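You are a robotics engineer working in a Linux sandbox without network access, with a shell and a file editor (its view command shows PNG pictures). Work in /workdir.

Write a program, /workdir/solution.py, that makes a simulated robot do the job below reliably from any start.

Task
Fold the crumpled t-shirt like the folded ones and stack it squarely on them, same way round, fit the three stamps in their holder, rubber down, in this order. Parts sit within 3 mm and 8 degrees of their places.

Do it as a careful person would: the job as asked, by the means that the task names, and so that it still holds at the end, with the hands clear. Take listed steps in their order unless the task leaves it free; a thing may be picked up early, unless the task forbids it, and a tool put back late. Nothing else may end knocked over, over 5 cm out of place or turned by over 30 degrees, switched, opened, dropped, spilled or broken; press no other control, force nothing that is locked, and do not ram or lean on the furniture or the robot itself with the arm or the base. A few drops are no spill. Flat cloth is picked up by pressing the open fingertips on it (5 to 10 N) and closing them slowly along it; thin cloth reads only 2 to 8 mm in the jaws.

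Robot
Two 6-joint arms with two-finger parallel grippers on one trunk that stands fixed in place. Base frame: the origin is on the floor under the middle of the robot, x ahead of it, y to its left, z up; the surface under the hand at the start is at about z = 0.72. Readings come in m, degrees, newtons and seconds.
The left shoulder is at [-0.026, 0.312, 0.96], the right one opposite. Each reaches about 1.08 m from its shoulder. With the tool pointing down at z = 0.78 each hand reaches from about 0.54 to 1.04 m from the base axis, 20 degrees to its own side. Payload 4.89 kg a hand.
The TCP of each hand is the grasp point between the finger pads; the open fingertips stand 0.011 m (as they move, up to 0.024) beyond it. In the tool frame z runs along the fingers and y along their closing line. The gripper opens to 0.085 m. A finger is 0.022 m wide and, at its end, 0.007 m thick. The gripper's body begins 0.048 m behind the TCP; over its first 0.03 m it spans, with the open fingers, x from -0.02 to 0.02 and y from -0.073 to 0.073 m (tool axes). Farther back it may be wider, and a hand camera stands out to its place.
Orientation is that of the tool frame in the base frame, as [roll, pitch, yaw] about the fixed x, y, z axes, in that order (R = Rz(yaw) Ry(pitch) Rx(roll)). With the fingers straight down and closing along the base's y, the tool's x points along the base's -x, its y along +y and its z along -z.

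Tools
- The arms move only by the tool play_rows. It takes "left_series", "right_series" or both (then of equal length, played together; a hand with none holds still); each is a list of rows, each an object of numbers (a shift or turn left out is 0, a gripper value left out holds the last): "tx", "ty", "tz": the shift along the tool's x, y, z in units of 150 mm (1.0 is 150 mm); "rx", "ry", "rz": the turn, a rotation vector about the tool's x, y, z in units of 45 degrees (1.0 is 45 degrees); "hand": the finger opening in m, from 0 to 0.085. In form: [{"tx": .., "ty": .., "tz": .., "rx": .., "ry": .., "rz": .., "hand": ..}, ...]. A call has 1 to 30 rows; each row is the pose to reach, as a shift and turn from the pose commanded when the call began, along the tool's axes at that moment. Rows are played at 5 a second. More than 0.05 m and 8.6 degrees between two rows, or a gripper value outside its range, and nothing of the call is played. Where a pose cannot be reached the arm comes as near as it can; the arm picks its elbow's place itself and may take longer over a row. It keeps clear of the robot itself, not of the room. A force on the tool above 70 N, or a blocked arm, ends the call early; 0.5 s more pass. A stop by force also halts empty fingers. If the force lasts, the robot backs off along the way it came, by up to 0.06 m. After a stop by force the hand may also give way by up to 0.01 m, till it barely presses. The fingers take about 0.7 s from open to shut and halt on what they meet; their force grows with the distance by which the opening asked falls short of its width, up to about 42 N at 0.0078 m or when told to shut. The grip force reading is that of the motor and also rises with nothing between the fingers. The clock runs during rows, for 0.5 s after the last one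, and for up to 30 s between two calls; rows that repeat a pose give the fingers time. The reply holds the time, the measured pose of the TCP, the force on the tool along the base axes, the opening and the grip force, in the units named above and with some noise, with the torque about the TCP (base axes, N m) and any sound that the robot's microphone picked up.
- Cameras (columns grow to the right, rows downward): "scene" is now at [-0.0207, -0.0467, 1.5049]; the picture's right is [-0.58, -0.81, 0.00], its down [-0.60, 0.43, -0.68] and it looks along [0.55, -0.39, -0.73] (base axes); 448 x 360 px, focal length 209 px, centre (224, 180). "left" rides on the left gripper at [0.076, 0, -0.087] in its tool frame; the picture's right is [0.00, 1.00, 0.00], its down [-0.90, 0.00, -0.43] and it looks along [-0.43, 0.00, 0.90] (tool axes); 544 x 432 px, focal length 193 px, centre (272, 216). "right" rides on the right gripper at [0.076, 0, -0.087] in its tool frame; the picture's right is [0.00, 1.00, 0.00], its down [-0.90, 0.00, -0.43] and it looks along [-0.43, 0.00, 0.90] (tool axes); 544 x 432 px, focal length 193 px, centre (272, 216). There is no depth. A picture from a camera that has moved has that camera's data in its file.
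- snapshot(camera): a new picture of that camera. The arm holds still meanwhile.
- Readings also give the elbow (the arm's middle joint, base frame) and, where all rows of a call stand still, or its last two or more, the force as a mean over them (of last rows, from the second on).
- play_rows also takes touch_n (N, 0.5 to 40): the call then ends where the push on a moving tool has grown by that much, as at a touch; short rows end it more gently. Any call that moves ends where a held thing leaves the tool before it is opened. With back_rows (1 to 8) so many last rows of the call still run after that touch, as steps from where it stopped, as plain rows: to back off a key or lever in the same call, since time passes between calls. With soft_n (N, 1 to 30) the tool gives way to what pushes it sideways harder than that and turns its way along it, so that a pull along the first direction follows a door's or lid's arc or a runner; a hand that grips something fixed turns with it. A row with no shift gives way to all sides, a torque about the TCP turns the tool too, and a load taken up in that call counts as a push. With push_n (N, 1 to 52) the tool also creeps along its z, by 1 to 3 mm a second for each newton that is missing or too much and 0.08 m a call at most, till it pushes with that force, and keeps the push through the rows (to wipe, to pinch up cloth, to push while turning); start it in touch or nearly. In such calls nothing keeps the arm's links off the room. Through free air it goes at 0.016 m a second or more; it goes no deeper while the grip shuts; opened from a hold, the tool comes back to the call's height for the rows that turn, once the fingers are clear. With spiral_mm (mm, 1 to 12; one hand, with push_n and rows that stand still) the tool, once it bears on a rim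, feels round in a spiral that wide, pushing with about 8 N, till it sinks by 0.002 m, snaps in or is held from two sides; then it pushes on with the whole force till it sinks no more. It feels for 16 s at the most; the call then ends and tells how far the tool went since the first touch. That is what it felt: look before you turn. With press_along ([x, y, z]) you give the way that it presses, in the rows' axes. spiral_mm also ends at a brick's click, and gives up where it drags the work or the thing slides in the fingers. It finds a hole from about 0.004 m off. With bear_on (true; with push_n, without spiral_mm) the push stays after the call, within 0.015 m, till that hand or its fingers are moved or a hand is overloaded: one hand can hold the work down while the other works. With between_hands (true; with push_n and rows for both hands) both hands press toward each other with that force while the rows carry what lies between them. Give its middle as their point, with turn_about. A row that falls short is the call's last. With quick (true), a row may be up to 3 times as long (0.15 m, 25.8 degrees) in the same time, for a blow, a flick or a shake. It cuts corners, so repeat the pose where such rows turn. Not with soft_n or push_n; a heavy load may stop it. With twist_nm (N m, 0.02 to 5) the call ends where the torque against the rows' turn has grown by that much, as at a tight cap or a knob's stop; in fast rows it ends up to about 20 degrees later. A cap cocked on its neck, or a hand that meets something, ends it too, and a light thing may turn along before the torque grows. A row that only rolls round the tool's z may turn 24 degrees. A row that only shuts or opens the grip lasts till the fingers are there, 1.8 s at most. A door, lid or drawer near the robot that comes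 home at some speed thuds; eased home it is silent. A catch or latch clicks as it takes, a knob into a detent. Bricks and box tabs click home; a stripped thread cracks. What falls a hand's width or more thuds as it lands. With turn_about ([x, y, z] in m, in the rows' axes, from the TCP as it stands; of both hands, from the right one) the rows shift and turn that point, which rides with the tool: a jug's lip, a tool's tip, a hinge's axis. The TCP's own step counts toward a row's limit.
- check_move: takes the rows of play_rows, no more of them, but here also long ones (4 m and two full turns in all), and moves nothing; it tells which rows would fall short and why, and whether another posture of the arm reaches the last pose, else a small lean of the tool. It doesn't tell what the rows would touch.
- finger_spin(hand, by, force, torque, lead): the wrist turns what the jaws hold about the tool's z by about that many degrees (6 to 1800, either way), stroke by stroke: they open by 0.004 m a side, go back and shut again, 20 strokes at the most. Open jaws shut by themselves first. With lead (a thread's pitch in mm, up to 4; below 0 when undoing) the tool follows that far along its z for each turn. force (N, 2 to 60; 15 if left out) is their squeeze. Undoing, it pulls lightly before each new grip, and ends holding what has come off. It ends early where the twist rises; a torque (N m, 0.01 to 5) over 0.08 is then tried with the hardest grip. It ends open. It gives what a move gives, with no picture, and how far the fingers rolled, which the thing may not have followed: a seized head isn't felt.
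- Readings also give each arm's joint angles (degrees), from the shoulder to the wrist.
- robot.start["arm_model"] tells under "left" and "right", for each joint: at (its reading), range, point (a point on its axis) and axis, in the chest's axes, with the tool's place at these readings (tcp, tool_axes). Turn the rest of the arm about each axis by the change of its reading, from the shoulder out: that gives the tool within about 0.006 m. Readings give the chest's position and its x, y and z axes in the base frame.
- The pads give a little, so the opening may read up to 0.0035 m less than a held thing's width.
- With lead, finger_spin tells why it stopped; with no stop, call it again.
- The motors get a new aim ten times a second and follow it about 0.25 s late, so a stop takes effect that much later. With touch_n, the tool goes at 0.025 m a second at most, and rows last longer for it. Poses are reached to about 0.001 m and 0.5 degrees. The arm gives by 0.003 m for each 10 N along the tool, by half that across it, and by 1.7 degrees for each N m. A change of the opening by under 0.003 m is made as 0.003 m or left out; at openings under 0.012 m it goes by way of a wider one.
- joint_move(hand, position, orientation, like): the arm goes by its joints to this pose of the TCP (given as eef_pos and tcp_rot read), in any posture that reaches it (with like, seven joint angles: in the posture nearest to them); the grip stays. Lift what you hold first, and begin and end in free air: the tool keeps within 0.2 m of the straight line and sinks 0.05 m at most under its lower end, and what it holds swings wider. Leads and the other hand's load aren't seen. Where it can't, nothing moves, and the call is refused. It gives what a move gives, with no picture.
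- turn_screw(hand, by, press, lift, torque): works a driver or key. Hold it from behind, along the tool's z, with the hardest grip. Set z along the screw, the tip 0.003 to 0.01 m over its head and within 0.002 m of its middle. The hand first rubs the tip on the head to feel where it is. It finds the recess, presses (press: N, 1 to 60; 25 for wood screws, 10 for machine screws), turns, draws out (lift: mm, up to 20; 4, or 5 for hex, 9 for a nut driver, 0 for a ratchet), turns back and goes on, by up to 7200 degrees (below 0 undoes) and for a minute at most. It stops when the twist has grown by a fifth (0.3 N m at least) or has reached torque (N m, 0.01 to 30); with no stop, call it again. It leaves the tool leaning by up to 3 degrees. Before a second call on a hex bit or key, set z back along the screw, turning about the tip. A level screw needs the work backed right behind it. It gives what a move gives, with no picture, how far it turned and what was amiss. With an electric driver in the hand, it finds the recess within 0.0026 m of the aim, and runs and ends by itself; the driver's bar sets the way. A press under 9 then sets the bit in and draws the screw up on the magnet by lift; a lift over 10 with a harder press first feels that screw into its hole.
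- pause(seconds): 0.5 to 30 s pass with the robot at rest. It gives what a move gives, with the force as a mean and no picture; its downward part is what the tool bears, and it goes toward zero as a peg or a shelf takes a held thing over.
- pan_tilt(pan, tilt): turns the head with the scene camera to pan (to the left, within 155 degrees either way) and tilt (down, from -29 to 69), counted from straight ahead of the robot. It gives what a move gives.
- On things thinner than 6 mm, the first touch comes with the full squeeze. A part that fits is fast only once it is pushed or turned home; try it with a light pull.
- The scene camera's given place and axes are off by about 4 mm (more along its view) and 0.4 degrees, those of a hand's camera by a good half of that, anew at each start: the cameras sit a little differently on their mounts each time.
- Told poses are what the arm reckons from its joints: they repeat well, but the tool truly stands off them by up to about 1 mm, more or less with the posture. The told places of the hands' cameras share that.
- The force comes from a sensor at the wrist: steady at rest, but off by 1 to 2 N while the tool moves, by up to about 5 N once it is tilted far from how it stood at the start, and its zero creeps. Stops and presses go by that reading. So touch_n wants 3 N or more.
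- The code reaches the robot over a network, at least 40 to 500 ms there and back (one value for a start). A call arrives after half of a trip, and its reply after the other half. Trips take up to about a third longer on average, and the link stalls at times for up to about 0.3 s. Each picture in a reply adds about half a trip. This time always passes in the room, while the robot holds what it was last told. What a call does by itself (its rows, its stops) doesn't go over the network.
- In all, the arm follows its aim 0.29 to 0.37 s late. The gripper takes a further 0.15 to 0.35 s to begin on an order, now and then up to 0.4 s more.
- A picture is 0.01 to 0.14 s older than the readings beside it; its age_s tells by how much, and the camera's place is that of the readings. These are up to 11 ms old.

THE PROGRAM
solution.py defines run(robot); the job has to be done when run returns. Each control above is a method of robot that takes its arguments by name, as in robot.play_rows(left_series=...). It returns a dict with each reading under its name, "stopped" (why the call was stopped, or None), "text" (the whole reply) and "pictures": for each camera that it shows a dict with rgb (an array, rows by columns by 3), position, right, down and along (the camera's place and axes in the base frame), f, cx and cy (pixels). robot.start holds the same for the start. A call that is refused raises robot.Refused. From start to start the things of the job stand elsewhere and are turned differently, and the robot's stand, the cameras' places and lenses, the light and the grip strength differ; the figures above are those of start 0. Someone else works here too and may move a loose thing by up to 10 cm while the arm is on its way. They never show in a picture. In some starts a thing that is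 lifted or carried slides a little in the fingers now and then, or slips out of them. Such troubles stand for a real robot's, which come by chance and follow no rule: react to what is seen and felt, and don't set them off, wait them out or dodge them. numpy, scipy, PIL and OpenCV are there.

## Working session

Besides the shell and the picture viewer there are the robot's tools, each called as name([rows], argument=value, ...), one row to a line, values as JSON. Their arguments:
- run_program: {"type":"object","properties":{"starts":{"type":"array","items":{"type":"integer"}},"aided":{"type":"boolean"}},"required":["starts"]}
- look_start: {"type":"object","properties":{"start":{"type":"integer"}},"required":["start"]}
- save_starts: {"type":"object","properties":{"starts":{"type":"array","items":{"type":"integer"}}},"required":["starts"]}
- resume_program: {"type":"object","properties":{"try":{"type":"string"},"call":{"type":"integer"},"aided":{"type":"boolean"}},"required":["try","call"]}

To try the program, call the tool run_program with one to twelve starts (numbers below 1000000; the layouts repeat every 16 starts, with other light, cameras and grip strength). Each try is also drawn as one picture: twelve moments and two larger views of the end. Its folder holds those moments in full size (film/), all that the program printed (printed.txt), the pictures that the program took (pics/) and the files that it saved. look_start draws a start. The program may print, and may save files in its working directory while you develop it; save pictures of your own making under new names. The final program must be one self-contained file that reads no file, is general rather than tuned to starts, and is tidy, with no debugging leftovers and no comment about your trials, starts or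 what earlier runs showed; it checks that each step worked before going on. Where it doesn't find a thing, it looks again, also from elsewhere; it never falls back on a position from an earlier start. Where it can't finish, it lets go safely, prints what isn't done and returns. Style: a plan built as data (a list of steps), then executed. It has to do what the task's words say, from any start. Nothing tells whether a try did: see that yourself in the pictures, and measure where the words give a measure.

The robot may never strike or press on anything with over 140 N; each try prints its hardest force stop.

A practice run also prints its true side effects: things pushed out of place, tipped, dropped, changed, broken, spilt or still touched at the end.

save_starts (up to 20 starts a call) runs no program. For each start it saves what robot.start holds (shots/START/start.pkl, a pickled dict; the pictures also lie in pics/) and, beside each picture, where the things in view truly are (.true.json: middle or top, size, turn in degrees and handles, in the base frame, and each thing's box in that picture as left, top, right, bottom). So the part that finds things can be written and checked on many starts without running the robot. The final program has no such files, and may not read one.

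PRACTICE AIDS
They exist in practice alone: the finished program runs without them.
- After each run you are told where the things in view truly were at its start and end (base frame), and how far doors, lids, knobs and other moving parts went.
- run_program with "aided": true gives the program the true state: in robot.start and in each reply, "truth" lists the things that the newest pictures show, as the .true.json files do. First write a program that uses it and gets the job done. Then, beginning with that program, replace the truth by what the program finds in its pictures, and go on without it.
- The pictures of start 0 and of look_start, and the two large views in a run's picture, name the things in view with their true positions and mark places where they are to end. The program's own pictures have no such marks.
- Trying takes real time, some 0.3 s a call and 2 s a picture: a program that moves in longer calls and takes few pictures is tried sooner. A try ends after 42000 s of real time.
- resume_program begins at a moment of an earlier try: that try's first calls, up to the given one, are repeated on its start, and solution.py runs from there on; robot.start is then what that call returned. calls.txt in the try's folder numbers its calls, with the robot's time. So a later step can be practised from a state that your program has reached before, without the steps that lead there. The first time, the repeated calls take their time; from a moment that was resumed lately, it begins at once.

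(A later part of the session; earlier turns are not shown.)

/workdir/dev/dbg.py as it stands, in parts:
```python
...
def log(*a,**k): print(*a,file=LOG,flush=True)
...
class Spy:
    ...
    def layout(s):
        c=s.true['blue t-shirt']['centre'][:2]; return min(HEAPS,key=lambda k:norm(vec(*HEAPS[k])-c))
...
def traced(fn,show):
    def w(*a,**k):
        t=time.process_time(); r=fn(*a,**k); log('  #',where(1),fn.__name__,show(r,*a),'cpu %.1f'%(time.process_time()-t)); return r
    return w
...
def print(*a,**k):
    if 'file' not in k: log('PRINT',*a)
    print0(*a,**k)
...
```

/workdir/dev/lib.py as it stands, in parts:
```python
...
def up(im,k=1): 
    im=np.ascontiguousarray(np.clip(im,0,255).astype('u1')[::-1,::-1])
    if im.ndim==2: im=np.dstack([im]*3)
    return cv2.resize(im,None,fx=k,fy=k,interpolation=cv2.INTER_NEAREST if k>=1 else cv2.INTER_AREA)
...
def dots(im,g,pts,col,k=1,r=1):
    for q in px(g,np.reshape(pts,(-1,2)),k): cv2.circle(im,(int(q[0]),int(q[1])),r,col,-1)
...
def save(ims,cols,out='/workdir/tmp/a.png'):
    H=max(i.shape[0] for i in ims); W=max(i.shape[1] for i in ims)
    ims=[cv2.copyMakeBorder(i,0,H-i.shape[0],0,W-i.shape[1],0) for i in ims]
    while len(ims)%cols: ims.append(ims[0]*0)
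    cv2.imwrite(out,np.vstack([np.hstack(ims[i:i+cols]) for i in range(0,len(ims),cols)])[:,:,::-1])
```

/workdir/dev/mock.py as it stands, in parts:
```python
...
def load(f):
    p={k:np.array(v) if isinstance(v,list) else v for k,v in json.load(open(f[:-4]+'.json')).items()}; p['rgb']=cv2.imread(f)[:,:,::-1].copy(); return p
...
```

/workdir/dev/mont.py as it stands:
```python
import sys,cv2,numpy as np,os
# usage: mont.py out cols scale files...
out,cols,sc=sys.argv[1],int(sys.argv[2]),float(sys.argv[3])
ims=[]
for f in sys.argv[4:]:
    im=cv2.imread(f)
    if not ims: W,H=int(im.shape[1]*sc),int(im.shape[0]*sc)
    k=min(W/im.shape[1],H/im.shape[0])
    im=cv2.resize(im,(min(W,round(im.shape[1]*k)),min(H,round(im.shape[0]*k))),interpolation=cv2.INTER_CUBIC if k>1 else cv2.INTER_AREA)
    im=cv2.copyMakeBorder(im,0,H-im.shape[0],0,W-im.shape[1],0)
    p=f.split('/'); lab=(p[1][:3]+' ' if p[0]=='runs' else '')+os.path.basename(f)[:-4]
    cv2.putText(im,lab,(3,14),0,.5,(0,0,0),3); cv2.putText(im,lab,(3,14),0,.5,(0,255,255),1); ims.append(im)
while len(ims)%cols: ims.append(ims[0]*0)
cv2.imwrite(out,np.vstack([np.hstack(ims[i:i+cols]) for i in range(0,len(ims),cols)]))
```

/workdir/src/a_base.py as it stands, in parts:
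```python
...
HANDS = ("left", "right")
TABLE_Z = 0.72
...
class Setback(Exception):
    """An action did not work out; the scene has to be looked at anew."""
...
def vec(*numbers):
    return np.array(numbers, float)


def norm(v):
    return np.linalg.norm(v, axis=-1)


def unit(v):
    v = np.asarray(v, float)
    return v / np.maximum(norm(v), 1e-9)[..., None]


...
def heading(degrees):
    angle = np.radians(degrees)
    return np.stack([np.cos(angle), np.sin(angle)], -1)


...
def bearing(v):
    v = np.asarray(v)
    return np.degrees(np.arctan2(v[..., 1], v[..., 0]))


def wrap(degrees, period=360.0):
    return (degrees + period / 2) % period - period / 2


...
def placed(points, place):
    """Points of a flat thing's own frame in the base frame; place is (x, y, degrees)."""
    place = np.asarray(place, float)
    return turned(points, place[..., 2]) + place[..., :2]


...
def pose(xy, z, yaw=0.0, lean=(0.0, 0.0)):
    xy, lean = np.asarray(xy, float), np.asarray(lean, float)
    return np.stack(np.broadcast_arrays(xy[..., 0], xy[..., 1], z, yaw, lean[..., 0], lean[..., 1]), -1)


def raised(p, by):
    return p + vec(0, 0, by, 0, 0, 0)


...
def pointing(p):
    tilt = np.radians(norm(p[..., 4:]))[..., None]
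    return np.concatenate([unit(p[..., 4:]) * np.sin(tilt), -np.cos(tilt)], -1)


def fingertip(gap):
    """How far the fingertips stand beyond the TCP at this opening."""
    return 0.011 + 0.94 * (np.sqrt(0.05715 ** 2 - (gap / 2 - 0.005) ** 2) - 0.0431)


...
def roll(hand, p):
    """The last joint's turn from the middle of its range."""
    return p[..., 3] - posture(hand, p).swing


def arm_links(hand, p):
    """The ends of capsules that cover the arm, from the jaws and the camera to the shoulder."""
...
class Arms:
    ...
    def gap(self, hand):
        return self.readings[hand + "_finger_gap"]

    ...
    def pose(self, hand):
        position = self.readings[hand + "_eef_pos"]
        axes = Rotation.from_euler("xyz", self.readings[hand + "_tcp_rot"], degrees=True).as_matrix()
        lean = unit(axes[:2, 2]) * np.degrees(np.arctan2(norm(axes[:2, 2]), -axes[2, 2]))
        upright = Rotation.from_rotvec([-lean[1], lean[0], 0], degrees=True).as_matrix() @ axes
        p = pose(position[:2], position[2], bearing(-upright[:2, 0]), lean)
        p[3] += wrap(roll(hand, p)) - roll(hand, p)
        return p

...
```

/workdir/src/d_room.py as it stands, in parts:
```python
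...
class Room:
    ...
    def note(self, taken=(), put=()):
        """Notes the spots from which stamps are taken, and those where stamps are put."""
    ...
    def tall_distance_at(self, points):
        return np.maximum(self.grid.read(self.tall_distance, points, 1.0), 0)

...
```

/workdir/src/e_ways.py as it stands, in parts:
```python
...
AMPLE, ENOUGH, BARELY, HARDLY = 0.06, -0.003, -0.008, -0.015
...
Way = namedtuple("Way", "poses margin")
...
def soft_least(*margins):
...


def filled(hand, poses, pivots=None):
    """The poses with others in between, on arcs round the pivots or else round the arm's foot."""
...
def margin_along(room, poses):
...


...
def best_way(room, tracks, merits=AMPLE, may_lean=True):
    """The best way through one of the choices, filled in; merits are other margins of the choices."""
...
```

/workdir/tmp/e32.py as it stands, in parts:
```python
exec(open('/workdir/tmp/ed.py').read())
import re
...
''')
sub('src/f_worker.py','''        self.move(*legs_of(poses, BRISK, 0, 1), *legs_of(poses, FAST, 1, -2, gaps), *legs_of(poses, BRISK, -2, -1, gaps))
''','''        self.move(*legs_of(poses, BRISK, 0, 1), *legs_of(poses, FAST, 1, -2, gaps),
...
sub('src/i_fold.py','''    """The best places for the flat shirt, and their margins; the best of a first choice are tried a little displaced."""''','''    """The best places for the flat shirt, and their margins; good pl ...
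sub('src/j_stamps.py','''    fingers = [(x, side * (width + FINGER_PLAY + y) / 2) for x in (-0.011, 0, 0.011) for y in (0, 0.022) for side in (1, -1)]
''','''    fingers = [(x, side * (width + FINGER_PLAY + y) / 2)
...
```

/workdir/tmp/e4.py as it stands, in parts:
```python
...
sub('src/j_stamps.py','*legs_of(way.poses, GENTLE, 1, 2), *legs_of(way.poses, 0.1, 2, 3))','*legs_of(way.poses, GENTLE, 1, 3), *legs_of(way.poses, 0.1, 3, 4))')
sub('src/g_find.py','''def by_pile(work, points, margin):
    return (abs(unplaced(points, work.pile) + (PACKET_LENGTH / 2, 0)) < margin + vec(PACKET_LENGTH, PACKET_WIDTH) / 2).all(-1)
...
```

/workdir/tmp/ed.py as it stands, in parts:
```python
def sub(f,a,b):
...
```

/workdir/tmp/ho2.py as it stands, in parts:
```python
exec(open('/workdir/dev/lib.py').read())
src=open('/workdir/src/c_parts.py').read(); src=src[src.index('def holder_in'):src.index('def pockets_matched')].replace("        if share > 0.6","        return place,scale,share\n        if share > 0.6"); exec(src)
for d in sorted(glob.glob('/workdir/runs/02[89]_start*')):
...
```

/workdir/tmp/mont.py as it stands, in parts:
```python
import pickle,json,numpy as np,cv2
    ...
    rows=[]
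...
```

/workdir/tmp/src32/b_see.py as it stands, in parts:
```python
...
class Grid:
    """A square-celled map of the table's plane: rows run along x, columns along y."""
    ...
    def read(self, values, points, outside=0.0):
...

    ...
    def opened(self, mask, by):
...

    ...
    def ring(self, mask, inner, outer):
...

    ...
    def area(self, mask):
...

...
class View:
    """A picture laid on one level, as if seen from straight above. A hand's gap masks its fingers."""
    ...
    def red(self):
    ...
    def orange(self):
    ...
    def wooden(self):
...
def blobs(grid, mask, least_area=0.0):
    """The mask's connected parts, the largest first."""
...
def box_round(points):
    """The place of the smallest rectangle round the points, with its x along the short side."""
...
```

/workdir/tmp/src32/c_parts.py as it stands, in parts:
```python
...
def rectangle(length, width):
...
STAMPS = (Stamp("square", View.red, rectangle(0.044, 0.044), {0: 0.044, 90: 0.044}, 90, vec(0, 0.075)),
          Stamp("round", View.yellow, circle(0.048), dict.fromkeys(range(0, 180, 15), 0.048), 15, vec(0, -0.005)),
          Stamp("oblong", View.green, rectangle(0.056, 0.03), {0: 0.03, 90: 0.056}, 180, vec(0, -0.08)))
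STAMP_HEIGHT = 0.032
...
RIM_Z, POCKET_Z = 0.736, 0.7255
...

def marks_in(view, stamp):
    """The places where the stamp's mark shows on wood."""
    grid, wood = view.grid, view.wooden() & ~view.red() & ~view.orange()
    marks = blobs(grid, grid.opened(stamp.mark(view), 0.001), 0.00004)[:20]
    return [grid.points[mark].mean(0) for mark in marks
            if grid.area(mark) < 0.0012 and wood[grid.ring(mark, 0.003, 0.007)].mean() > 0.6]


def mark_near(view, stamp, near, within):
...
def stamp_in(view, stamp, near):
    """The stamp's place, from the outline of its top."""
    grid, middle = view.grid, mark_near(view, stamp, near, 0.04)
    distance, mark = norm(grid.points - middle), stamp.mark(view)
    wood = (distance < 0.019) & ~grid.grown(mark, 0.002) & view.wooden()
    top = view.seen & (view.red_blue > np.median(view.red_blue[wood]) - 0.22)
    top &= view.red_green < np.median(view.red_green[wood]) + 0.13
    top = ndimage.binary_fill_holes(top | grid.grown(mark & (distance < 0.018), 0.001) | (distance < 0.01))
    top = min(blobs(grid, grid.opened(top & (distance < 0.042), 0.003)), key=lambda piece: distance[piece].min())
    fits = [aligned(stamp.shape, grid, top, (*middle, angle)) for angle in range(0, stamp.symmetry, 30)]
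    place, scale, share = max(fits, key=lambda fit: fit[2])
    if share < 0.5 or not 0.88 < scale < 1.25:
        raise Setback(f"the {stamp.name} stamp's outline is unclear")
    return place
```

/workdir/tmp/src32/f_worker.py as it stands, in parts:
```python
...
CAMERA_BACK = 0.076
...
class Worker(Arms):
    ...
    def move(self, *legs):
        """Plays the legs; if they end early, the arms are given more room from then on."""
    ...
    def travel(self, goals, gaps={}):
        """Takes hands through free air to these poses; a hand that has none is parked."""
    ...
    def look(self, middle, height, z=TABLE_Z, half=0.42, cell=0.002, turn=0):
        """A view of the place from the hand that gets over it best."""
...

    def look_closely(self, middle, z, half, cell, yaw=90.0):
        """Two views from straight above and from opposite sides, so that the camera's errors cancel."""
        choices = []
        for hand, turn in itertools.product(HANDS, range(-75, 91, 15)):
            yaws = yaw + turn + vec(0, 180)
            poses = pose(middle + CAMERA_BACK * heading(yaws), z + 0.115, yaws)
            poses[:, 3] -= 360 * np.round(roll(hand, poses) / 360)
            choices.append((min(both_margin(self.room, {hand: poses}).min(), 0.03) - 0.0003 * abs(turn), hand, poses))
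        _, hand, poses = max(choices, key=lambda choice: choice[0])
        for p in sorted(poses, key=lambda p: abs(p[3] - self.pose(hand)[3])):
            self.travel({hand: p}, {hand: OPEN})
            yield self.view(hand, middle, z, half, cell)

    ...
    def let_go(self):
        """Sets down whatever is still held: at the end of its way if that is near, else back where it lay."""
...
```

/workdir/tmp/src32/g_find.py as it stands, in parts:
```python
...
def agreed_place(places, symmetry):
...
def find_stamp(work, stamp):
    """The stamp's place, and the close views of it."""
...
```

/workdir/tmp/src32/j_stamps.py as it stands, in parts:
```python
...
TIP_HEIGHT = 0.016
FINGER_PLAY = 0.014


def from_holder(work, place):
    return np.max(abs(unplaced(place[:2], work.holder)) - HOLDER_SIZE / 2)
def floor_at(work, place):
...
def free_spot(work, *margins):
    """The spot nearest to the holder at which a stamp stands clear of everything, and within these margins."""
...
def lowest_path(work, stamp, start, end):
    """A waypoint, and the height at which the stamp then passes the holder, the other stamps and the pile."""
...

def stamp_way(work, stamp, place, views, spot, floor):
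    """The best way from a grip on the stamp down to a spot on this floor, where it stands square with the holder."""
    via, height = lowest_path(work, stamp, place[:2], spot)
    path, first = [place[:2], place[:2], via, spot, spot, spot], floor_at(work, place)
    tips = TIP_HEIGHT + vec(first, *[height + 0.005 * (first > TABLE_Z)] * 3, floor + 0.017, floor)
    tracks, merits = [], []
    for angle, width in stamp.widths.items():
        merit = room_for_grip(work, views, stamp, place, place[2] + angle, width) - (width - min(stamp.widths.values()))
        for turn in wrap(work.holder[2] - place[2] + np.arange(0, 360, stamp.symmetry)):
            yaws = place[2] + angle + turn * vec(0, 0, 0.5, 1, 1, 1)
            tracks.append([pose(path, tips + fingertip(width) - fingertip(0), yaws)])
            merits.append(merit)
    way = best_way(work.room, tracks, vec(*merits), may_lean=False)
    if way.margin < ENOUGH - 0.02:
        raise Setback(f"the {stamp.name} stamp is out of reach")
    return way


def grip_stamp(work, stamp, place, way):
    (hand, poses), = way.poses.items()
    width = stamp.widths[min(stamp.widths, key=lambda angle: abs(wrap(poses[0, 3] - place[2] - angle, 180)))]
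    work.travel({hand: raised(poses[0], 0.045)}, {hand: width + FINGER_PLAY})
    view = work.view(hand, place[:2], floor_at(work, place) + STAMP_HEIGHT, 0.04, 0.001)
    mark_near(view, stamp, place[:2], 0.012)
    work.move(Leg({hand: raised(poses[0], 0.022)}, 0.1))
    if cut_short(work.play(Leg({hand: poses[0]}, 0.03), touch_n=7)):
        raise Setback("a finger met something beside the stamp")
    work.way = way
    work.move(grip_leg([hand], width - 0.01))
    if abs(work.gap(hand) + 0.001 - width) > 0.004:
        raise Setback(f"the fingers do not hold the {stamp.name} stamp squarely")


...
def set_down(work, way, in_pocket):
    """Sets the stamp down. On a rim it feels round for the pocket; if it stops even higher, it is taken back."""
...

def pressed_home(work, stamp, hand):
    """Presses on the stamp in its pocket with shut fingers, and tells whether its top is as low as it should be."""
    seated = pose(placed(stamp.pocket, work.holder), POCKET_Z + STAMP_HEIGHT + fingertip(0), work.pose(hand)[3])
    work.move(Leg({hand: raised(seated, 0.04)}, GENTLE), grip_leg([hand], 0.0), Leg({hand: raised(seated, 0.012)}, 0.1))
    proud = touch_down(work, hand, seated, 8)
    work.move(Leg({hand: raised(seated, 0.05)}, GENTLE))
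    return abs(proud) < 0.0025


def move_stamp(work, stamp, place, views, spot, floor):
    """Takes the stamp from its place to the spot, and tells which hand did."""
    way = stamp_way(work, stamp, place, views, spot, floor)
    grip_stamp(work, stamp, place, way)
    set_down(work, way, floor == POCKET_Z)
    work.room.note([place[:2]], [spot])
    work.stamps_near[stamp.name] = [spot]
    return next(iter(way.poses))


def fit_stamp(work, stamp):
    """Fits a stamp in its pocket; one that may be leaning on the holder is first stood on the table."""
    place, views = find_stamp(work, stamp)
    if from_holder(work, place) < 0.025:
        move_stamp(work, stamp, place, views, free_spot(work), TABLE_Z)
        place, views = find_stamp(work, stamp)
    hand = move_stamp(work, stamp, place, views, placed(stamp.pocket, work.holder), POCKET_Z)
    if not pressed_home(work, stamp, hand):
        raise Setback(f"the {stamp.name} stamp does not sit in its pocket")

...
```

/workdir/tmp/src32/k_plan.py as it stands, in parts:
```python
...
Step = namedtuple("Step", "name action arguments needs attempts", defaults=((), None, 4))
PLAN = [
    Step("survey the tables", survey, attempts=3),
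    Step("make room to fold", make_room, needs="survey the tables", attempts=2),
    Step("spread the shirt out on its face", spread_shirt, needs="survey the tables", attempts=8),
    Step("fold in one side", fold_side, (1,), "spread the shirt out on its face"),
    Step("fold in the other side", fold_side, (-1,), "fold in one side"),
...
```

```bash
cd /workdir && A=runs/029_start121; B=runs/029_start102; grep -n 'PRINT\|MISS' $A/log.txt $B/log.txt | cut -c1-150 | head -40; ls $A/*closely.png | tail -12; ls $B/s*.png | sed -n '14,40p'; cat dev/zoom.py; cat dev/lib.py
```

```text
runs/029_start121/log.txt:36:MISS square [-0.016 -0.001]
runs/029_start121/log.txt:53:PRINT fit the square stamp: the square stamp does not sit in its pocket
runs/029_start121/log.txt:114:PRINT fit the square stamp: the square stamp is not in view
runs/029_start121/log.txt:175:PRINT fit the square stamp: the square stamp is not in view
runs/029_start121/log.txt:236:PRINT fit the square stamp: the square stamp is not in view
runs/029_start121/log.txt:297:PRINT fit the square stamp: the square stamp is not in view
runs/029_start121/log.txt:358:PRINT fit the square stamp: the square stamp is not in view
runs/029_start121/log.txt:366:MISS round [0.028 0.004]
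runs/029_start121/log.txt:372:PRINT fit the round stamp: the round stamp is not where it was seen
runs/029_start121/log.txt:403:MISS oblong [-0.022 -0.005]
runs/029_start121/log.txt:420:PRINT fit the oblong stamp: the oblong stamp does not sit in its pocket
runs/029_start121/log.txt:461:PRINT fit the oblong stamp: a move ended early (stopped in row 5 (left hand): the held thing left the tool; the commande
runs/029_start121/log.txt:486:PRINT fit the oblong stamp: the oblong stamp does not sit in its pocket
runs/029_start121/log.txt:523:PRINT fit the oblong stamp: the oblong stamp is not in view
runs/029_start121/log.txt:560:PRINT fit the oblong stamp: the oblong stamp is not in view
runs/029_start121/log.txt:597:PRINT fit the oblong stamp: the oblong stamp is not in view
runs/029_start121/log.txt:599:PRINT Not done: fit the square stamp; fit the oblong stamp
runs/029_start102/log.txt:36:MISS square [0.013 0.005]
runs/029_start102/log.txt:53:PRINT fit the square stamp: the square stamp does not sit in its pocket
runs/029_start102/log.txt:110:PRINT fit the square stamp: the square stamp is not in view
runs/029_start102/log.txt:167:PRINT fit the square stamp: the square stamp is not in view
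runs/029_start102/log.txt:220:PRINT fit the square stamp: the square stamp is not in view
runs/029_start102/log.txt:277:PRINT fit the square stamp: the square stamp is not in view
runs/029_start102/log.txt:354:MISS round [0.021 0.018]
runs/029_start102/log.txt:364:PRINT fit the round stamp: a move ended early (stopped in row 6 (left hand): the held thing left the tool; the commanded
runs/029_start102/log.txt:394:MISS oblong [-0.013 -0.017]
runs/029_start102/log.txt:411:PRINT fit the oblong stamp: the oblong stamp does not sit in its pocket
runs/029_start102/log.txt:452:PRINT All steps are done.
runs/029_start121/s447_left_find_stamp-look_closely.png
runs/029_start121/s449_left_find_stamp-look_closely.png
runs/029_start121/s453_left_find_stamp-look_closely.png
runs/029_start121/s455_left_find_stamp-look_closely.png
runs/029_start121/s483_left_find_stamp-look_closely.png
runs/029_start121/s485_left_find_stamp-look_closely.png
runs/029_start121/s489_left_find_stamp-look_closely.png
runs/029_start121/s491_left_find_stamp-look_closely.png
runs/029_start121/s519_left_find_stamp-look_closely.png
runs/029_start121/s521_left_find_stamp-look_closely.png
runs/029_start121/s525_left_find_stamp-look_closely.png
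runs/029_start121/s527_left_find_stamp-look_closely.png
runs/029_start102/s024_left_find_stamp-look.png
runs/029_start102/s026_left_find_stamp-look_closely.png
runs/029_start102/s028_left_find_stamp-look_closely.png
runs/029_start102/s030_left_move_stamp-grip_stamp.png
runs/029_start102/s042_left_find_stamp-look.png
runs/029_start102/s044_left_find_stamp-look_closely.png
runs/029_start102/s046_left_find_stamp-look_closely.png
runs/029_start102/s048_left_find_stamp-look.png
runs/029_start102/s050_left_find_stamp-look_closely.png
runs/029_start102/s052_left_find_stamp-look_closely.png
runs/029_start102/s054_left_find_stamp-look.png
runs/029_start102/s056_left_find_stamp-look_closely.png
runs/029_start102/s058_left_find_stamp-look_closely.png
runs/029_start102/s060_left_find_stamp-look.png
runs/029_start102/s062_left_find_stamp-look_closely.png
runs/029_start102/s064_left_find_stamp-look_closely.png
runs/029_start102/s066_left_find_stamp-look.png
runs/029_start102/s068_left_find_stamp-look_closely.png
runs/029_start102/s070_left_find_stamp-look_closely.png
runs/029_start102/s072_left_find_stamp-look.png
runs/029_start102/s074_left_find_stamp-look_closely.png
runs/029_start102/s076_left_find_stamp-look_closely.png
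runs/029_start102/s078_left_find_stamp-look.png
runs/029_start102/s080_left_find_stamp-look.png
runs/029_start102/s082_left_find_stamp-look_closely.png
runs/029_start102/s084_left_find_stamp-look_closely.png
runs/029_start102/s086_left_find_stamp-look.png
# zoom.py run:start:n ... : large top views with truth z
exec(open('/workdir/dev/lib.py').read())
ims=[]; K=float(os.environ.get('K',.0013)); H=float(os.environ.get('H',.3))
for a in sys.argv[1:]:
    r,L,n=a.split(':'); f=glob.glob(f'/workdir/runs/{int(r):03d}_*start{L}/s{int(n):03d}*png')[0]; p=load(f)
    c=(p['own'][:,:2].max(0)+p['own'][:,:2].min(0))/2; g=Grid(c-H,c+H,K); v=View(p,g,.728)
    if os.environ.get('C',1): m=v.blue(); mu=v.rgb[m].mean(0); im=up((v.rgb-mu)*2.2+(110,140,160))
    for q,col in zip(p['own'],((255,0,0),(255,128,0),(0,255,0),(0,255,255),(255,0,255))): dots(im,g,q[:2],col,1,2)
    ims.append(label(label(im,a),' '.join('%.0f'%(z*1000-720) for z in p['own'][:,2]),30))
save(ims,int(os.environ.get('N',4)))
import glob,json,sys,pickle,os,time
for f in sorted(glob.glob('/workdir/src/*.py')): exec(compile(open(f).read(),f,'exec'))
np.set_printoptions(precision=4,suppress=True,linewidth=200)
def load(f):
    p={k:np.array(v) if isinstance(v,list) else v for k,v in json.load(open(f[:-4]+'.json')).items()}; p['rgb']=cv2.imread(f)[:,:,::-1].copy(); return p
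def shot(run,s,pat): return sorted(glob.glob(f'/workdir/runs/{run:03d}_start{s}/s*{pat}*png'))
def truth(f): return json.load(open(os.path.dirname(f)+'/true'+os.path.basename(f)[1:4]+'.json'))
def up(im,k=1): 
    im=np.ascontiguousarray(np.clip(im,0,255).astype('u1')[::-1,::-1])
    if im.ndim==2: im=np.dstack([im]*3)
    return cv2.resize(im,None,fx=k,fy=k,interpolation=cv2.INTER_NEAREST if k>=1 else cv2.INTER_AREA)
def px(g,p,k=1):
    n=np.array(g.points.shape[:2]); i=(n-.5-(np.asarray(p)-g.low)/g.cell)*k
    return np.round(i[...,::-1]).astype(int)
def dots(im,g,pts,col,k=1,r=1):
    for q in px(g,np.reshape(pts,(-1,2)),k): cv2.circle(im,(int(q[0]),int(q[1])),r,col,-1)
def label(im,t,y=14): cv2.putText(im,t,(3,y),0,.45,(0,0,0),3); cv2.putText(im,t,(3,y),0,.45,(255,255,0),1); return im
def save(ims,cols,out='/workdir/tmp/a.png'):
    H=max(i.shape[0] for i in ims); W=max(i.shape[1] for i in ims)
    ims=[cv2.copyMakeBorder(i,0,H-i.shape[0],0,W-i.shape[1],0) for i in ims]
    while len(ims)%cols: ims.append(ims[0]*0)
    cv2.imwrite(out,np.vstack([np.hstack(ims[i:i+cols]) for i in range(0,len(ims),cols)])[:,:,::-1])
```

```bash
cd /workdir && A=runs/029_start121; B=runs/029_start102; python dev/mont.py tmp/a.png 3 1.0 $B/s042*.png $B/s044*.png $B/s046*.png $A/s445*.png $A/s447*.png $A/s449*.png && echo ok; python - <<'E'
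import json
for f in ('runs/029_start102/true044.json','runs/029_start121/true447.json'):
    t=json.load(open('/workdir/'+f)); print({k:(v['centre'],v['yaw'],v['tilt']) for k,v in t.items() if 'stamp' in k})
E
```

```text
ok
{'square stamp': ([0.487, 0.45, 0.748], -44.0, 18), 'round stamp': ([0.445, 0.363, 0.736], -51.0, 0), 'oblong stamp': ([0.535, 0.168, 0.736], -61.0, 0)}
{'square stamp': ([0.591, 0.779, 0.752], -90.0, 0), 'round stamp': ([0.605, 0.695, 0.742], -113.0, 0), 'oblong stamp': ([0.605, 0.623, 0.746], 90.0, 63)}
```

View /workdir/tmp/a.png

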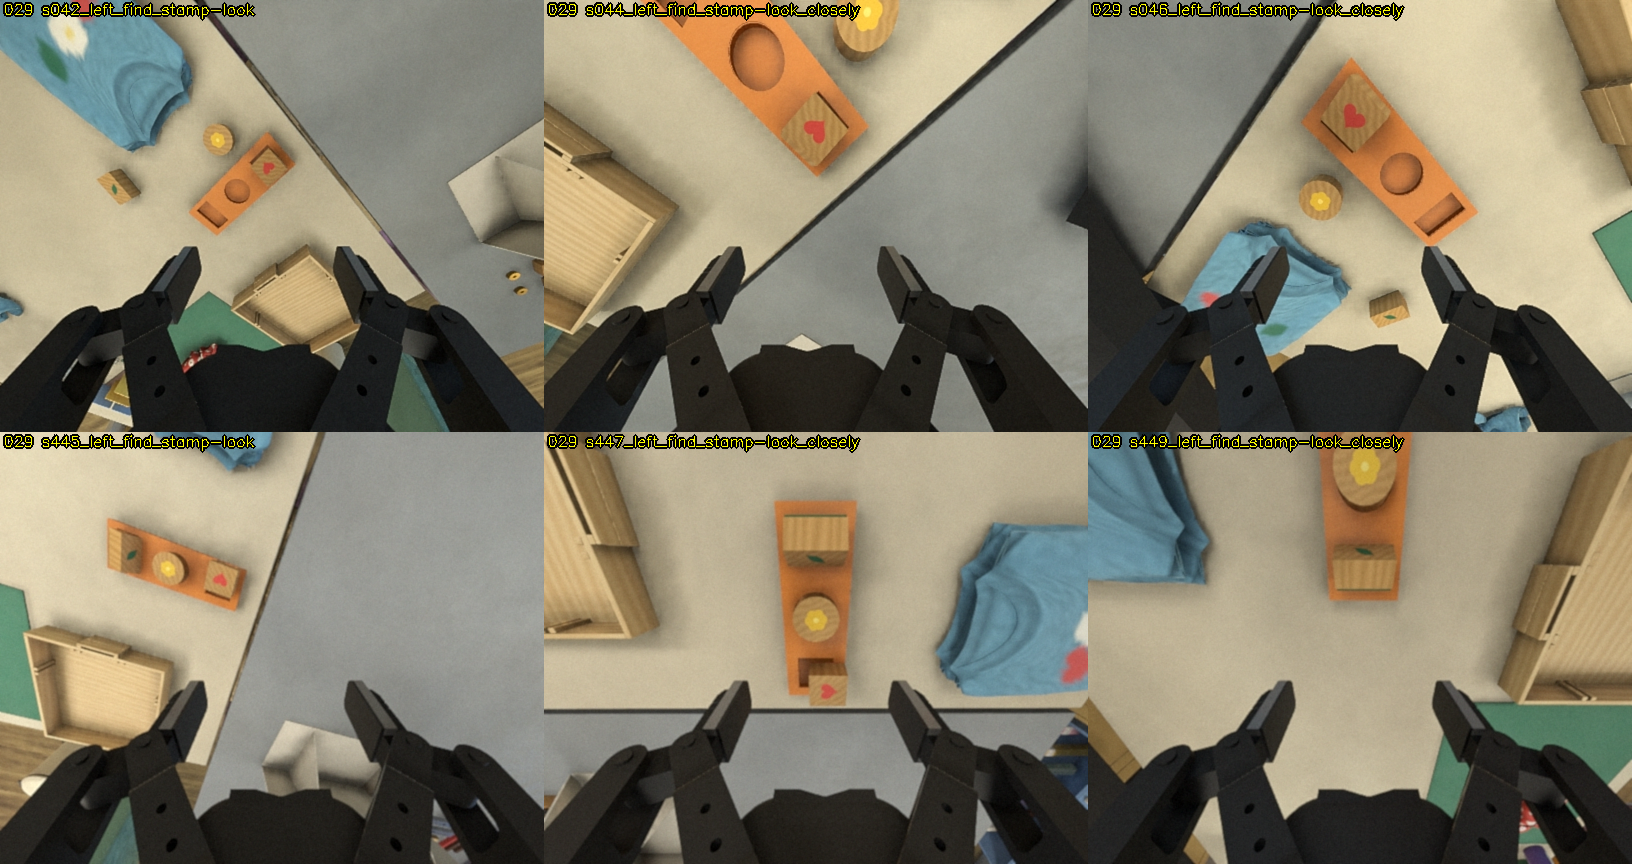

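```bash
cd /workdir && cat tmp/mockall33.txt; cp -r src tmp/src33a; cat > tmp/e.py <<'E'
exec(open('/workdir/tmp/ed.py').read())
sub('src/c_parts.py','''def marks_in(view, stamp):
    """The places where the stamp's mark shows on wood."""
    grid, wood = view.grid, view.wooden() & ~view.red() & ~view.orange()
    marks = blobs(grid, grid.opened(stamp.mark(view), 0.001), 0.00004)[:20]
    return [grid.points[mark].mean(0) for mark in marks
            if grid.area(mark) < 0.0012 and wood[grid.ring(mark, 0.003, 0.007)].mean() > 0.6]
''','''def patches_in(view, stamp):
    """The small patches in the colour of the stamp's mark and rubber: middle, area and share of wood round each."""
    grid, wood = view.grid, view.wooden() & ~view.red() & ~view.orange()
    patches = blobs(grid, grid.opened(stamp.mark(view), 0.001), 0.00004)[:20]
    return [(grid.points[patch].mean(0), grid.area(patch), wood[grid.ring(patch, 0.003, 0.007)].mean())
            for patch in patches if grid.area(patch) < 0.003]


def marks_in(view, stamp):
    """The places where the stamp's mark shows on wood."""
    return [middle for middle, area, framed in patches_in(view, stamp) if area < 0.0012 and framed > 0.6]
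''')
sub('src/c_parts.py','''    if share < 0.5 or not 0.88 < scale < 1.25:
        raise Setback(f"the {stamp.name} stamp's outline is unclear")
    return place
''','''    if share < 0.5 or not 0.88 < scale < 1.25 or norm(place[:2] - middle) > 0.009:
        raise Setback(f"the {stamp.name} stamp's outline is unclear")
    return place


def block_in(view, near):
    """The place of the block of wood at a spot, which must be of a stamp's size."""
    grid = view.grid
    for block in blobs(grid, grid.opened(view.wooden() & ~view.orange(), 0.005), 0.0009):
        if grid.area(block) < 0.004 and norm(grid.points[block] - near).min() < 0.025:
            return box_round(grid.points[block])
    raise Setback("no stamp lies there")


def rubber_shown(view, stamp, near):
    """The area of the stamp's rubber that shows at a spot, less that of its mark."""
    return sum(area * np.sign(0.6 - framed) for middle, area, framed in patches_in(view, stamp)
               if norm(middle - near) < 0.05)
''')
sub('src/f_worker.py','''    def look_closely(self, middle, z, half, cell, yaw=90.0):
        """Two views from straight above and from opposite sides, so that the camera's errors cancel."""
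''','''    def look_closely(self, middle, z, half, cell, yaw=90.0, aside=0.0):
        """Two views from above and from opposite sides, so that the camera's errors cancel."""
''')
sub('src/f_worker.py','pose(middle + CAMERA_BACK * heading(yaws), z + 0.115, yaws)','pose(middle + (CAMERA_BACK - aside) * heading(yaws), z + 0.115, yaws)')
open('src/g_find.py','a').write('''

def tipped_place(work, stamp, near):
    """The place of the stamp that lies on its side near a spot, with its x towards the rubber."""
    z = TABLE_Z + STAMP_HEIGHT
    near = block_in(next(work.look_closely(near, z, 0.07, 0.001)), near)[:2]
    place = agreed_place([block_in(view, near) for view in work.look_closely(near, z, 0.07, 0.001)], 90)
    towards = sum(rubber_shown(view, stamp, near) * unit(view.picture["position"][:2] - near)
                  for turn in (0, 90) for view in work.look_closely(near, z, 0.07, 0.001, place[2] + turn, 0.12))
    if norm(towards) < 0.00005:
        raise Setback(f"it is unclear how the {stamp.name} stamp lies")
    return place + (0, 0, 90 * np.round((bearing(towards) - place[2]) / 90))


def find_tipped(work, stamp):
    """Looks round the holder for the stamp lying on its side."""
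    for spot in placed(0.17 * heading(np.arange(0, 360, 90)), work.holder):
        for middle, _, framed in patches_in(work.look(spot, 0.25, TABLE_Z + STAMP_HEIGHT, 0.33, 0.0012), stamp)[:6]:
            if framed > 0.15 and work.room.tall_distance_at(middle) > 0.08:
                with contextlib.suppress(Setback):
                    return tipped_place(work, stamp, middle)
    raise Setback(f"the {stamp.name} stamp is not in view")
''')
sub('src/j_stamps.py','''FINGER_PLAY = 0.014
''','''FINGER_PLAY = 0.014
TURN_SHARES, LEAN_SHARES = vec(0, 0, 0.5, 1, 1, 1), vec(0, 0, 0, 0, 1, 1)
TIPPING_LEAN = 64
''')
sub('src/j_stamps.py','''def stamp_way(work, stamp, place, views, spot, floor):
    """The best way from a grip on the stamp down to a spot on this floor, where it stands square with the holder."""
    via, height = lowest_path(work, stamp, place[:2], spot)
    path, first = [place[:2], place[:2], via, spot, spot, spot], floor_at(work, place)
    tips = TIP_HEIGHT + vec(first, *[height + 0.005 * (first > TABLE_Z)] * 3, floor + 0.017, floor)
    tracks, merits = [], []
''','''def stamp_track(work, stamp, place, spot, floor):
    """The track of the fingertips from a grip on the stamp down to a spot on this floor."""
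    (via, height), first = lowest_path(work, stamp, place[:2], spot), floor_at(work, place)
    heights = vec(first, *[height + 0.005 * (first > TABLE_Z)] * 3, floor + 0.017, floor)
    return pose([place[:2], place[:2], via, spot, spot, spot], TIP_HEIGHT + heights, place[2])


def stamp_way(work, stamp, place, views, spot, floor):
    """The best way along that track that leaves the stamp square with the holder."""
    track, tracks, merits = stamp_track(work, stamp, place, spot, floor), [], []
''')
sub('src/j_stamps.py','''            yaws = place[2] + angle + turn * vec(0, 0, 0.5, 1, 1, 1)
            tracks.append([pose(path, tips + fingertip(width) - fingertip(0), yaws)])
''','''            tracks.append([track + pose((0, 0), fingertip(width) - fingertip(0), angle + turn * TURN_SHARES)])
''')
sub('src/j_stamps.py','''    way = best_way(work.room, tracks, vec(*merits), may_lean=False)
    if way.margin < ENOUGH - 0.02:
        raise Setback(f"the {stamp.name} stamp is out of reach")
    return way


def grip_stamp(work, stamp, place, way):
    (hand, poses), = way.poses.items()
    width = stamp.widths[min(stamp.widths, key=lambda angle: abs(wrap(poses[0, 3] - place[2] - angle, 180)))]
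    work.travel({hand: raised(poses[0], 0.045)}, {hand: width + FINGER_PLAY})
    view = work.view(hand, place[:2], floor_at(work, place) + STAMP_HEIGHT, 0.04, 0.001)
    mark_near(view, stamp, place[:2], 0.012)
    work.move(''','''    return best_way(work.room, tracks, vec(*merits), may_lean=False)


def tipping_way(work, track, width):
    """The best way along that track that ends with the camera's side of the hand, and the stamp's top, raised."""
    choices = []
    for hand, turn in itertools.product(HANDS, range(-180, 180, 15)):
        lean = -TIPPING_LEAN * np.outer(LEAN_SHARES, heading(track[0, 3] + turn))
        p = track + pose((0, 0), 0, turn * TURN_SHARES, lean)
        p[:, :3] -= fingertip(width) * pointing(p)
        p[:, 3] -= 360 * np.round(roll(hand, p) / 360)
        poses = {hand: filled(hand, p)}
        way = Way(poses, soft_least(margin_along(work.room, poses), arm_links(hand, p)[:, 4, :, 2].min() - 0.82))
        choices.append((way.margin - 0.0001 * abs(roll(hand, p[-1])), way))
    return max(choices, key=lambda choice: choice[0])[1]


def reach_over(work, way, width):
    (hand, poses), = way.poses.items()
    if way.margin < ENOUGH - 0.02:
        raise Setback("the stamp is out of reach")
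    work.travel({hand: raised(poses[0], 0.045)}, {hand: width + FINGER_PLAY})


def grip_stamp(work, way, width, slack):
    (hand, poses), = way.poses.items()
    work.move(''')
sub('src/j_stamps.py','''    if abs(work.gap(hand) + 0.001 - width) > 0.004:
        raise Setback(f"the fingers do not hold the {stamp.name} stamp squarely")
''','''    if not -0.005 < work.gap(hand) - width < slack:
        raise Setback("the fingers do not hold the stamp squarely")
''')
sub('src/j_stamps.py','''def pressed_home(work, stamp, hand):
    """Presses on the stamp in its pocket with shut fingers, and tells whether its top is as low as it should be."""
    seated = pose(placed(stamp.pocket, work.holder), POCKET_Z + STAMP_HEIGHT + fingertip(0), work.pose(hand)[3])
''','''def pressed_home(work, pocket):
    """Presses on the stamp in a pocket with shut fingers, and tells whether its top is as low as it should be."""
    hand = min(HANDS, key=lambda hand: norm(work.pose(hand)[:2] - pocket))
    seated = pose(pocket, POCKET_Z + STAMP_HEIGHT + fingertip(0), work.pose(hand)[3])
''')
sub('src/j_stamps.py','''    """Takes the stamp from its place to the spot, and tells which hand did."""
    way = stamp_way(work, stamp, place, views, spot, floor)
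    grip_stamp(work, stamp, place, way)
    set_down(work, way, floor == POCKET_Z)
    work.room.note([place[:2]], [spot])
    work.stamps_near[stamp.name] = [spot]
    return next(iter(way.poses))


def fit_stamp(work, stamp):
    """Fits a stamp in its pocket; one that may be leaning on the holder is first stood on the table."""
    place, views = find_stamp(work, stamp)
    if from_holder(work, place) < 0.025:
        move_stamp(work, stamp, place, views, free_spot(work), TABLE_Z)
        place, views = find_stamp(work, stamp)
    hand = move_stamp(work, stamp, place, views, placed(stamp.pocket, work.holder), POCKET_Z)
    if not pressed_home(work, stamp, hand):
''','''    """Takes the stamp from its place to the spot, after a last look that it is still there."""
    way = stamp_way(work, stamp, place, views, spot, floor)
    (hand, poses), = way.poses.items()
    width = stamp.widths[min(stamp.widths, key=lambda angle: abs(wrap(poses[0, 3] - place[2] - angle, 180)))]
    reach_over(work, way, width)
    mark_near(work.view(hand, place[:2], floor_at(work, place) + STAMP_HEIGHT, 0.04, 0.001), stamp, place[:2], 0.012)
    grip_stamp(work, way, width, 0.003 if floor == POCKET_Z else FINGER_PLAY)
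    set_down(work, way, floor == POCKET_Z)
    work.room.note([place[:2]], [spot])
    work.stamps_near[stamp.name] = [spot]


def stand_up(work, stamp):
    """Takes a stamp that lies on its side to a free spot, and tips it onto its rubber there."""
    place, width = find_tipped(work, stamp), max(stamp.widths.values())
    spot = free_spot(work, work.room.clear_depth - 0.13)
    way = tipping_way(work, stamp_track(work, stamp, place, spot, TABLE_Z + 0.004), width)
    reach_over(work, way, width)
    grip_stamp(work, way, width, FINGER_PLAY)
    set_down(work, way, False)
    work.stamps_near[stamp.name] = [spot]


def fit_stamp(work, stamp):
    """Fits a stamp in its pocket; one that lies on its side or may lean on the holder is first stood on the table."""
    pocket = placed(stamp.pocket, work.holder)
    try:
        place, views = find_stamp(work, stamp)
    except Setback:
        stand_up(work, stamp)
        place, views = find_stamp(work, stamp)
    if norm(place[:2] - pocket) < 0.005 and pressed_home(work, pocket):
        return
    if from_holder(work, place) < 0.025:
        move_stamp(work, stamp, place, views, free_spot(work), TABLE_Z)
        place, views = find_stamp(work, stamp)
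    move_stamp(work, stamp, place, views, pocket, POCKET_Z)
    if not pressed_home(work, pocket):
''')
E
python tmp/e.py; awk 'length>120{print FILENAME": "FNR}' src/*.py
cat > tmp/t1.py <<'E'
exec(open('/workdir/dev/lib.py').read())
ims=[]
def show(f,st,near,half=.07,cell=.001):
    p=load(f); g=Grid(near-half,near+half,cell); v=View(p,g,.752,.085); k=int(round(280/g.points.shape[0]))
    print(os.path.basename(f),st.name,[(m.round(3).tolist(),round(a*1e6),round(fr,2)) for m,a,fr in patches_in(v,st)],'shown',round(rubber_shown(v,st,near)*1e6),'cam',(p['position'][:2]-near).round(3))
    a=up(v.rgb,k); b=up(np.dstack([g.opened(v.wooden()&~v.orange(),.005)*255,st.mark(v)*255,v.orange()*120]),k)
    try: pl=block_in(v,near); print('   block',pl); dots(a,g,placed(rectangle(.03,.05)[0],pl),(0,0,255),k)
    except Setback as e: print('   ',e)
    ims.extend([a,b])
R='/workdir/runs/'
for n in (281,283,285): show(glob.glob(R+'032_start163/s%d*png'%n)[0],STAMPS[1],vec(.735,-.19))
for n in (445,447,449,453,455): show(glob.glob(R+'029_start121/s%d*png'%n)[0],STAMPS[2],vec(.605,.623))
save(ims,6)
E
python tmp/t1.py
```

```text
s281_right_find_stamp-look.png round [([0.717, -0.222], 1038, np.float64(0.4))] shown 1038 cam [-0.254 -0.126]
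   block [  0.7433  -0.2232 176.4237]
s283_right_find_stamp-look_closely.png round [([0.72, -0.223], 1365, np.float64(0.32))] shown 1365 cam [-0.184 -0.121]
   block [  0.752   -0.2195 180.    ]
s285_right_find_stamp-look_closely.png round [([0.714, -0.234], 401, np.float64(0.18))] shown 401 cam [-0.184 -0.122]
    no stamp lies there
s445_left_find_stamp-look.png oblong [([0.603, 0.635], 74, np.float64(1.0))] shown -74 cam [-0.076  0.221]
   block [ 0.6055  0.624  90.    ]
s447_left_find_stamp-look_closely.png oblong [] shown 0 cam [-0.003  0.012]
   block [ 0.6015  0.621  90.    ]
s449_left_find_stamp-look_closely.png oblong [] shown 0 cam [-0.001  0.012]
   block [ 0.6065  0.6225 90.    ]
s453_left_find_stamp-look_closely.png oblong [] shown 0 cam [-0.004  0.014]
   block [ 0.6015  0.621  90.    ]
s455_left_find_stamp-look_closely.png oblong [] shown 0 cam [-0.003  0.012]
   block [ 0.606  0.622 90.   ]
```

View /workdir/tmp/a.png

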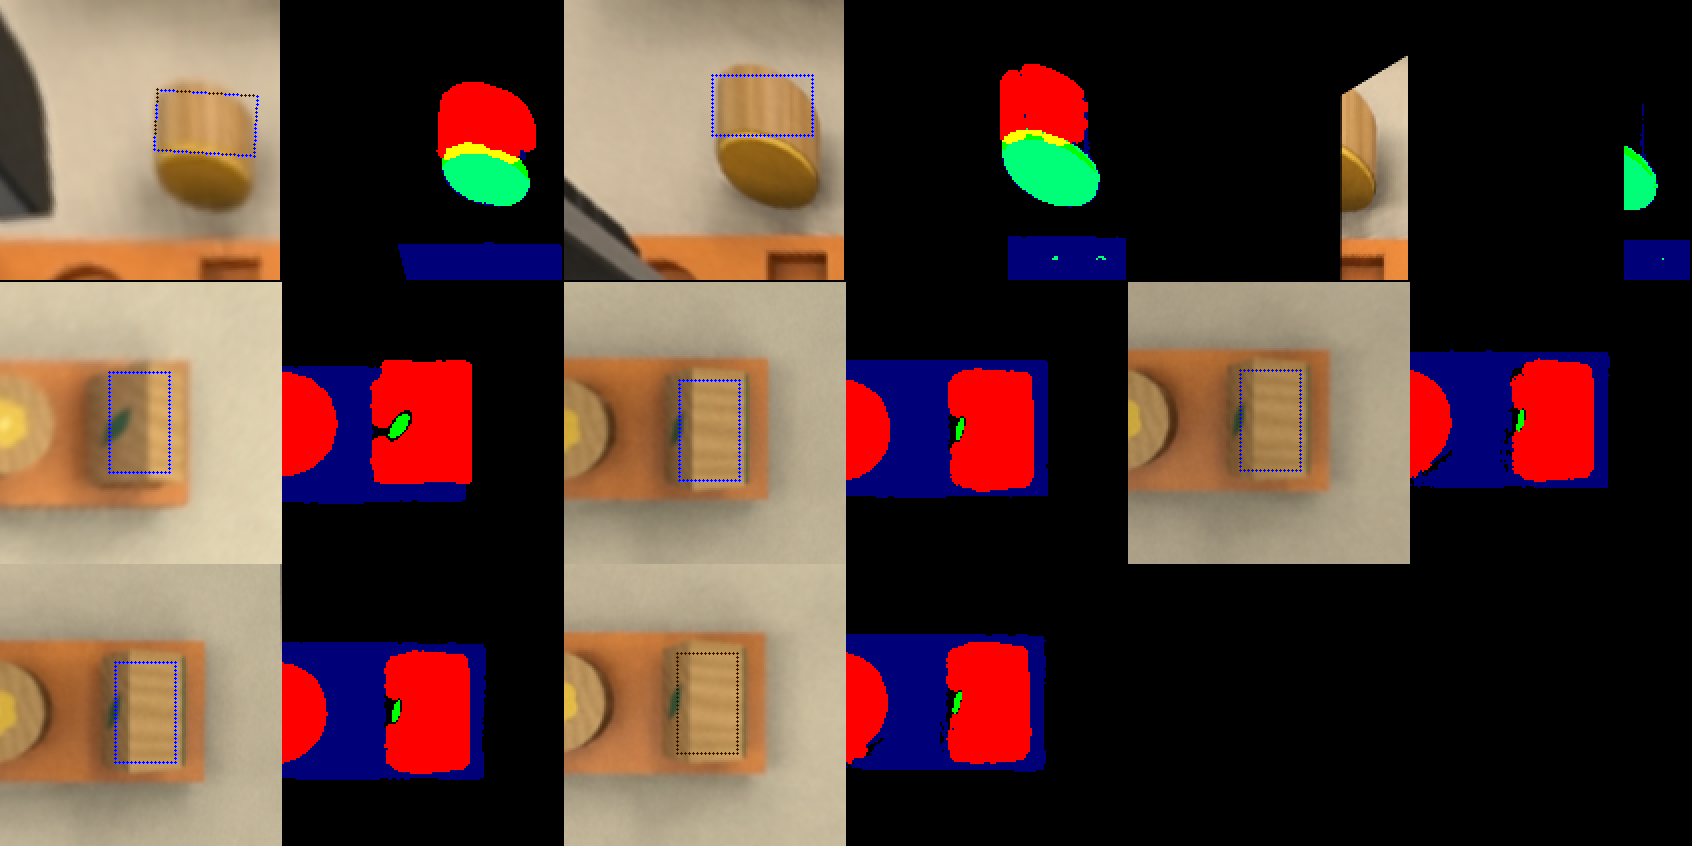

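```bash
cd /workdir && cat tmp/mockall33.txt; ps aux | grep mock.py | grep -v grep | head
```

```text
agent    16466  0.0  0.0   3660  2420 ?        S    11:01   0:00 xargs -P2 -I{} sh -c timeout 560 python dev/mock.py {} > tmp/mock{}.out 2>&1
agent    16775  0.0  0.1   5260  4236 ?        S    11:05   0:00 sh -c timeout 560 python dev/mock.py 14 > tmp/mock14.out 2>&1
agent    16776  0.0  0.0   7696  3212 ?        S    11:05   0:00 timeout 560 python dev/mock.py 14
agent    16781  0.0  0.1   5260  4236 ?        S    11:06   0:00 sh -c timeout 560 python dev/mock.py 8 > tmp/mock8.out 2>&1
agent    16782  0.0  0.0   7696  3144 ?        S    11:06   0:00 timeout 560 python dev/mock.py 8
```

```bash
cd /workdir && cat > dev/e33.py <<'E'

# stamps only; each stamp is first laid on its side
CAP=36
PLAN[:]=[s for s in PLAN if s.name in ('survey the tables','measure the holder')]
def tru(tag,stamp): t=SPY.true.get(stamp.name+' stamp',{}); log('TRUE',tag,stamp.name,t.get('centre'),t.get('yaw'),t.get('tilt'))
def lay(work,stamp,on_holder):
    global TIPPING_LEAN
    place,views=find_stamp(work,stamp); width=max(stamp.widths.values()); place=place+(0,0,90)
    spot=placed(stamp.pocket,work.holder) if on_holder else free_spot(work,work.room.clear_depth-.1)
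    TIPPING_LEAN=66 if stamp.name=='oblong' else 73
    way=tipping_way(work,stamp_track(work,stamp,place,spot,(RIM_Z if on_holder else TABLE_Z)+(.004 if stamp.name=='oblong' else .01)),width)
    TIPPING_LEAN=64
    reach_over(work,way,width); grip_stamp(work,way,width,FINGER_PLAY); set_down(work,way,False); work.stamps_near[stamp.name]=[spot]
    work.room.note([place[:2]],[])
def trial(work,k):
    stamp=STAMPS[(2-k)]; L=SPY.layout()
    lay(work,stamp,stamp.name=='oblong' and L%2==1)
    if L%3!=k:
        try: stand_up(work,stamp)
        except Setback as e: log('PRINT stand_up',e); work.let_go()
tipped_place=traced(tipped_place,lambda r,w,s,n:'%s near %s true %s'%(r,n,[SPY.true[s.name+' stamp'].get(a) for a in('centre','yaw','tilt')]))
rubber_shown=traced(rubber_shown,lambda r,v,s,n:'%.0f cam %s'%(r*1e6,v.picture['position'][:2]-n))
tipping_way=traced(tipping_way,lambda r,*a:'%.3f %s'%(r.margin,{h:p[[0,-1]].round(2).tolist() for h,p in r.poses.items()}))
for k in range(3):
    PLAN+=[Step('lay %d'%k,trial,(k,),'measure the holder',2),Step('fit %d'%k,fit_stamp,(STAMPS[2-k],),'measure the holder',3)]
E
sleep 100; cat tmp/mockall33.txt; ps aux | grep mock.py | grep -v grep | wc -l
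```

```text
== 9 stamp:22 stamp:80 draw_:77 broad:38 lay_f:13 first:10 first:-3 first:3 squar:105 pat_d:65 stamp:22 stamp:118 stamp:84  0W  t 383.8
== 13 stamp:98 stamp:121 draw_:77 broad:25 lay_f:0 first:26 first:-24 first:-14 first:-2 first:-12 first:7 pat_d:65 stamp:102 stamp:108 stamp:101  6W  t 370.0
== 10 stamp:44 draw_:64 broad:5 lay_f:0 first:5 first:-17 first:5 first:8 pat_d:19 stamp:90 stamp:111 stamp:97  0W  t 348.8
== 1 draw_:47 broad:19 lay_f:25 first:23 first:-4 first:9 first:24 squar:61 pat_d:18 stamp:77 stamp:118 stamp:103  0W  t 307.2
== 14 stamp:89 draw_:55 broad:29 lay_f:26 first:24 first:9 first:31 pat_d:18 stamp:94 stamp:85 stamp:102  0W  t 347.0
== 8 stamp:91 draw_:68 broad:37 lay_f:36 first:49 first:33 first:17 pat_d:24 stamp:95 stamp:115 stamp:101  0W  t 343.8
== 11 draw_:67 broad:38 lay_f:9 first:20 first:9 first:13 squar:133 pat_d:26 stamp:131 stamp:88 stamp:105  0W  t 298.8
0
```

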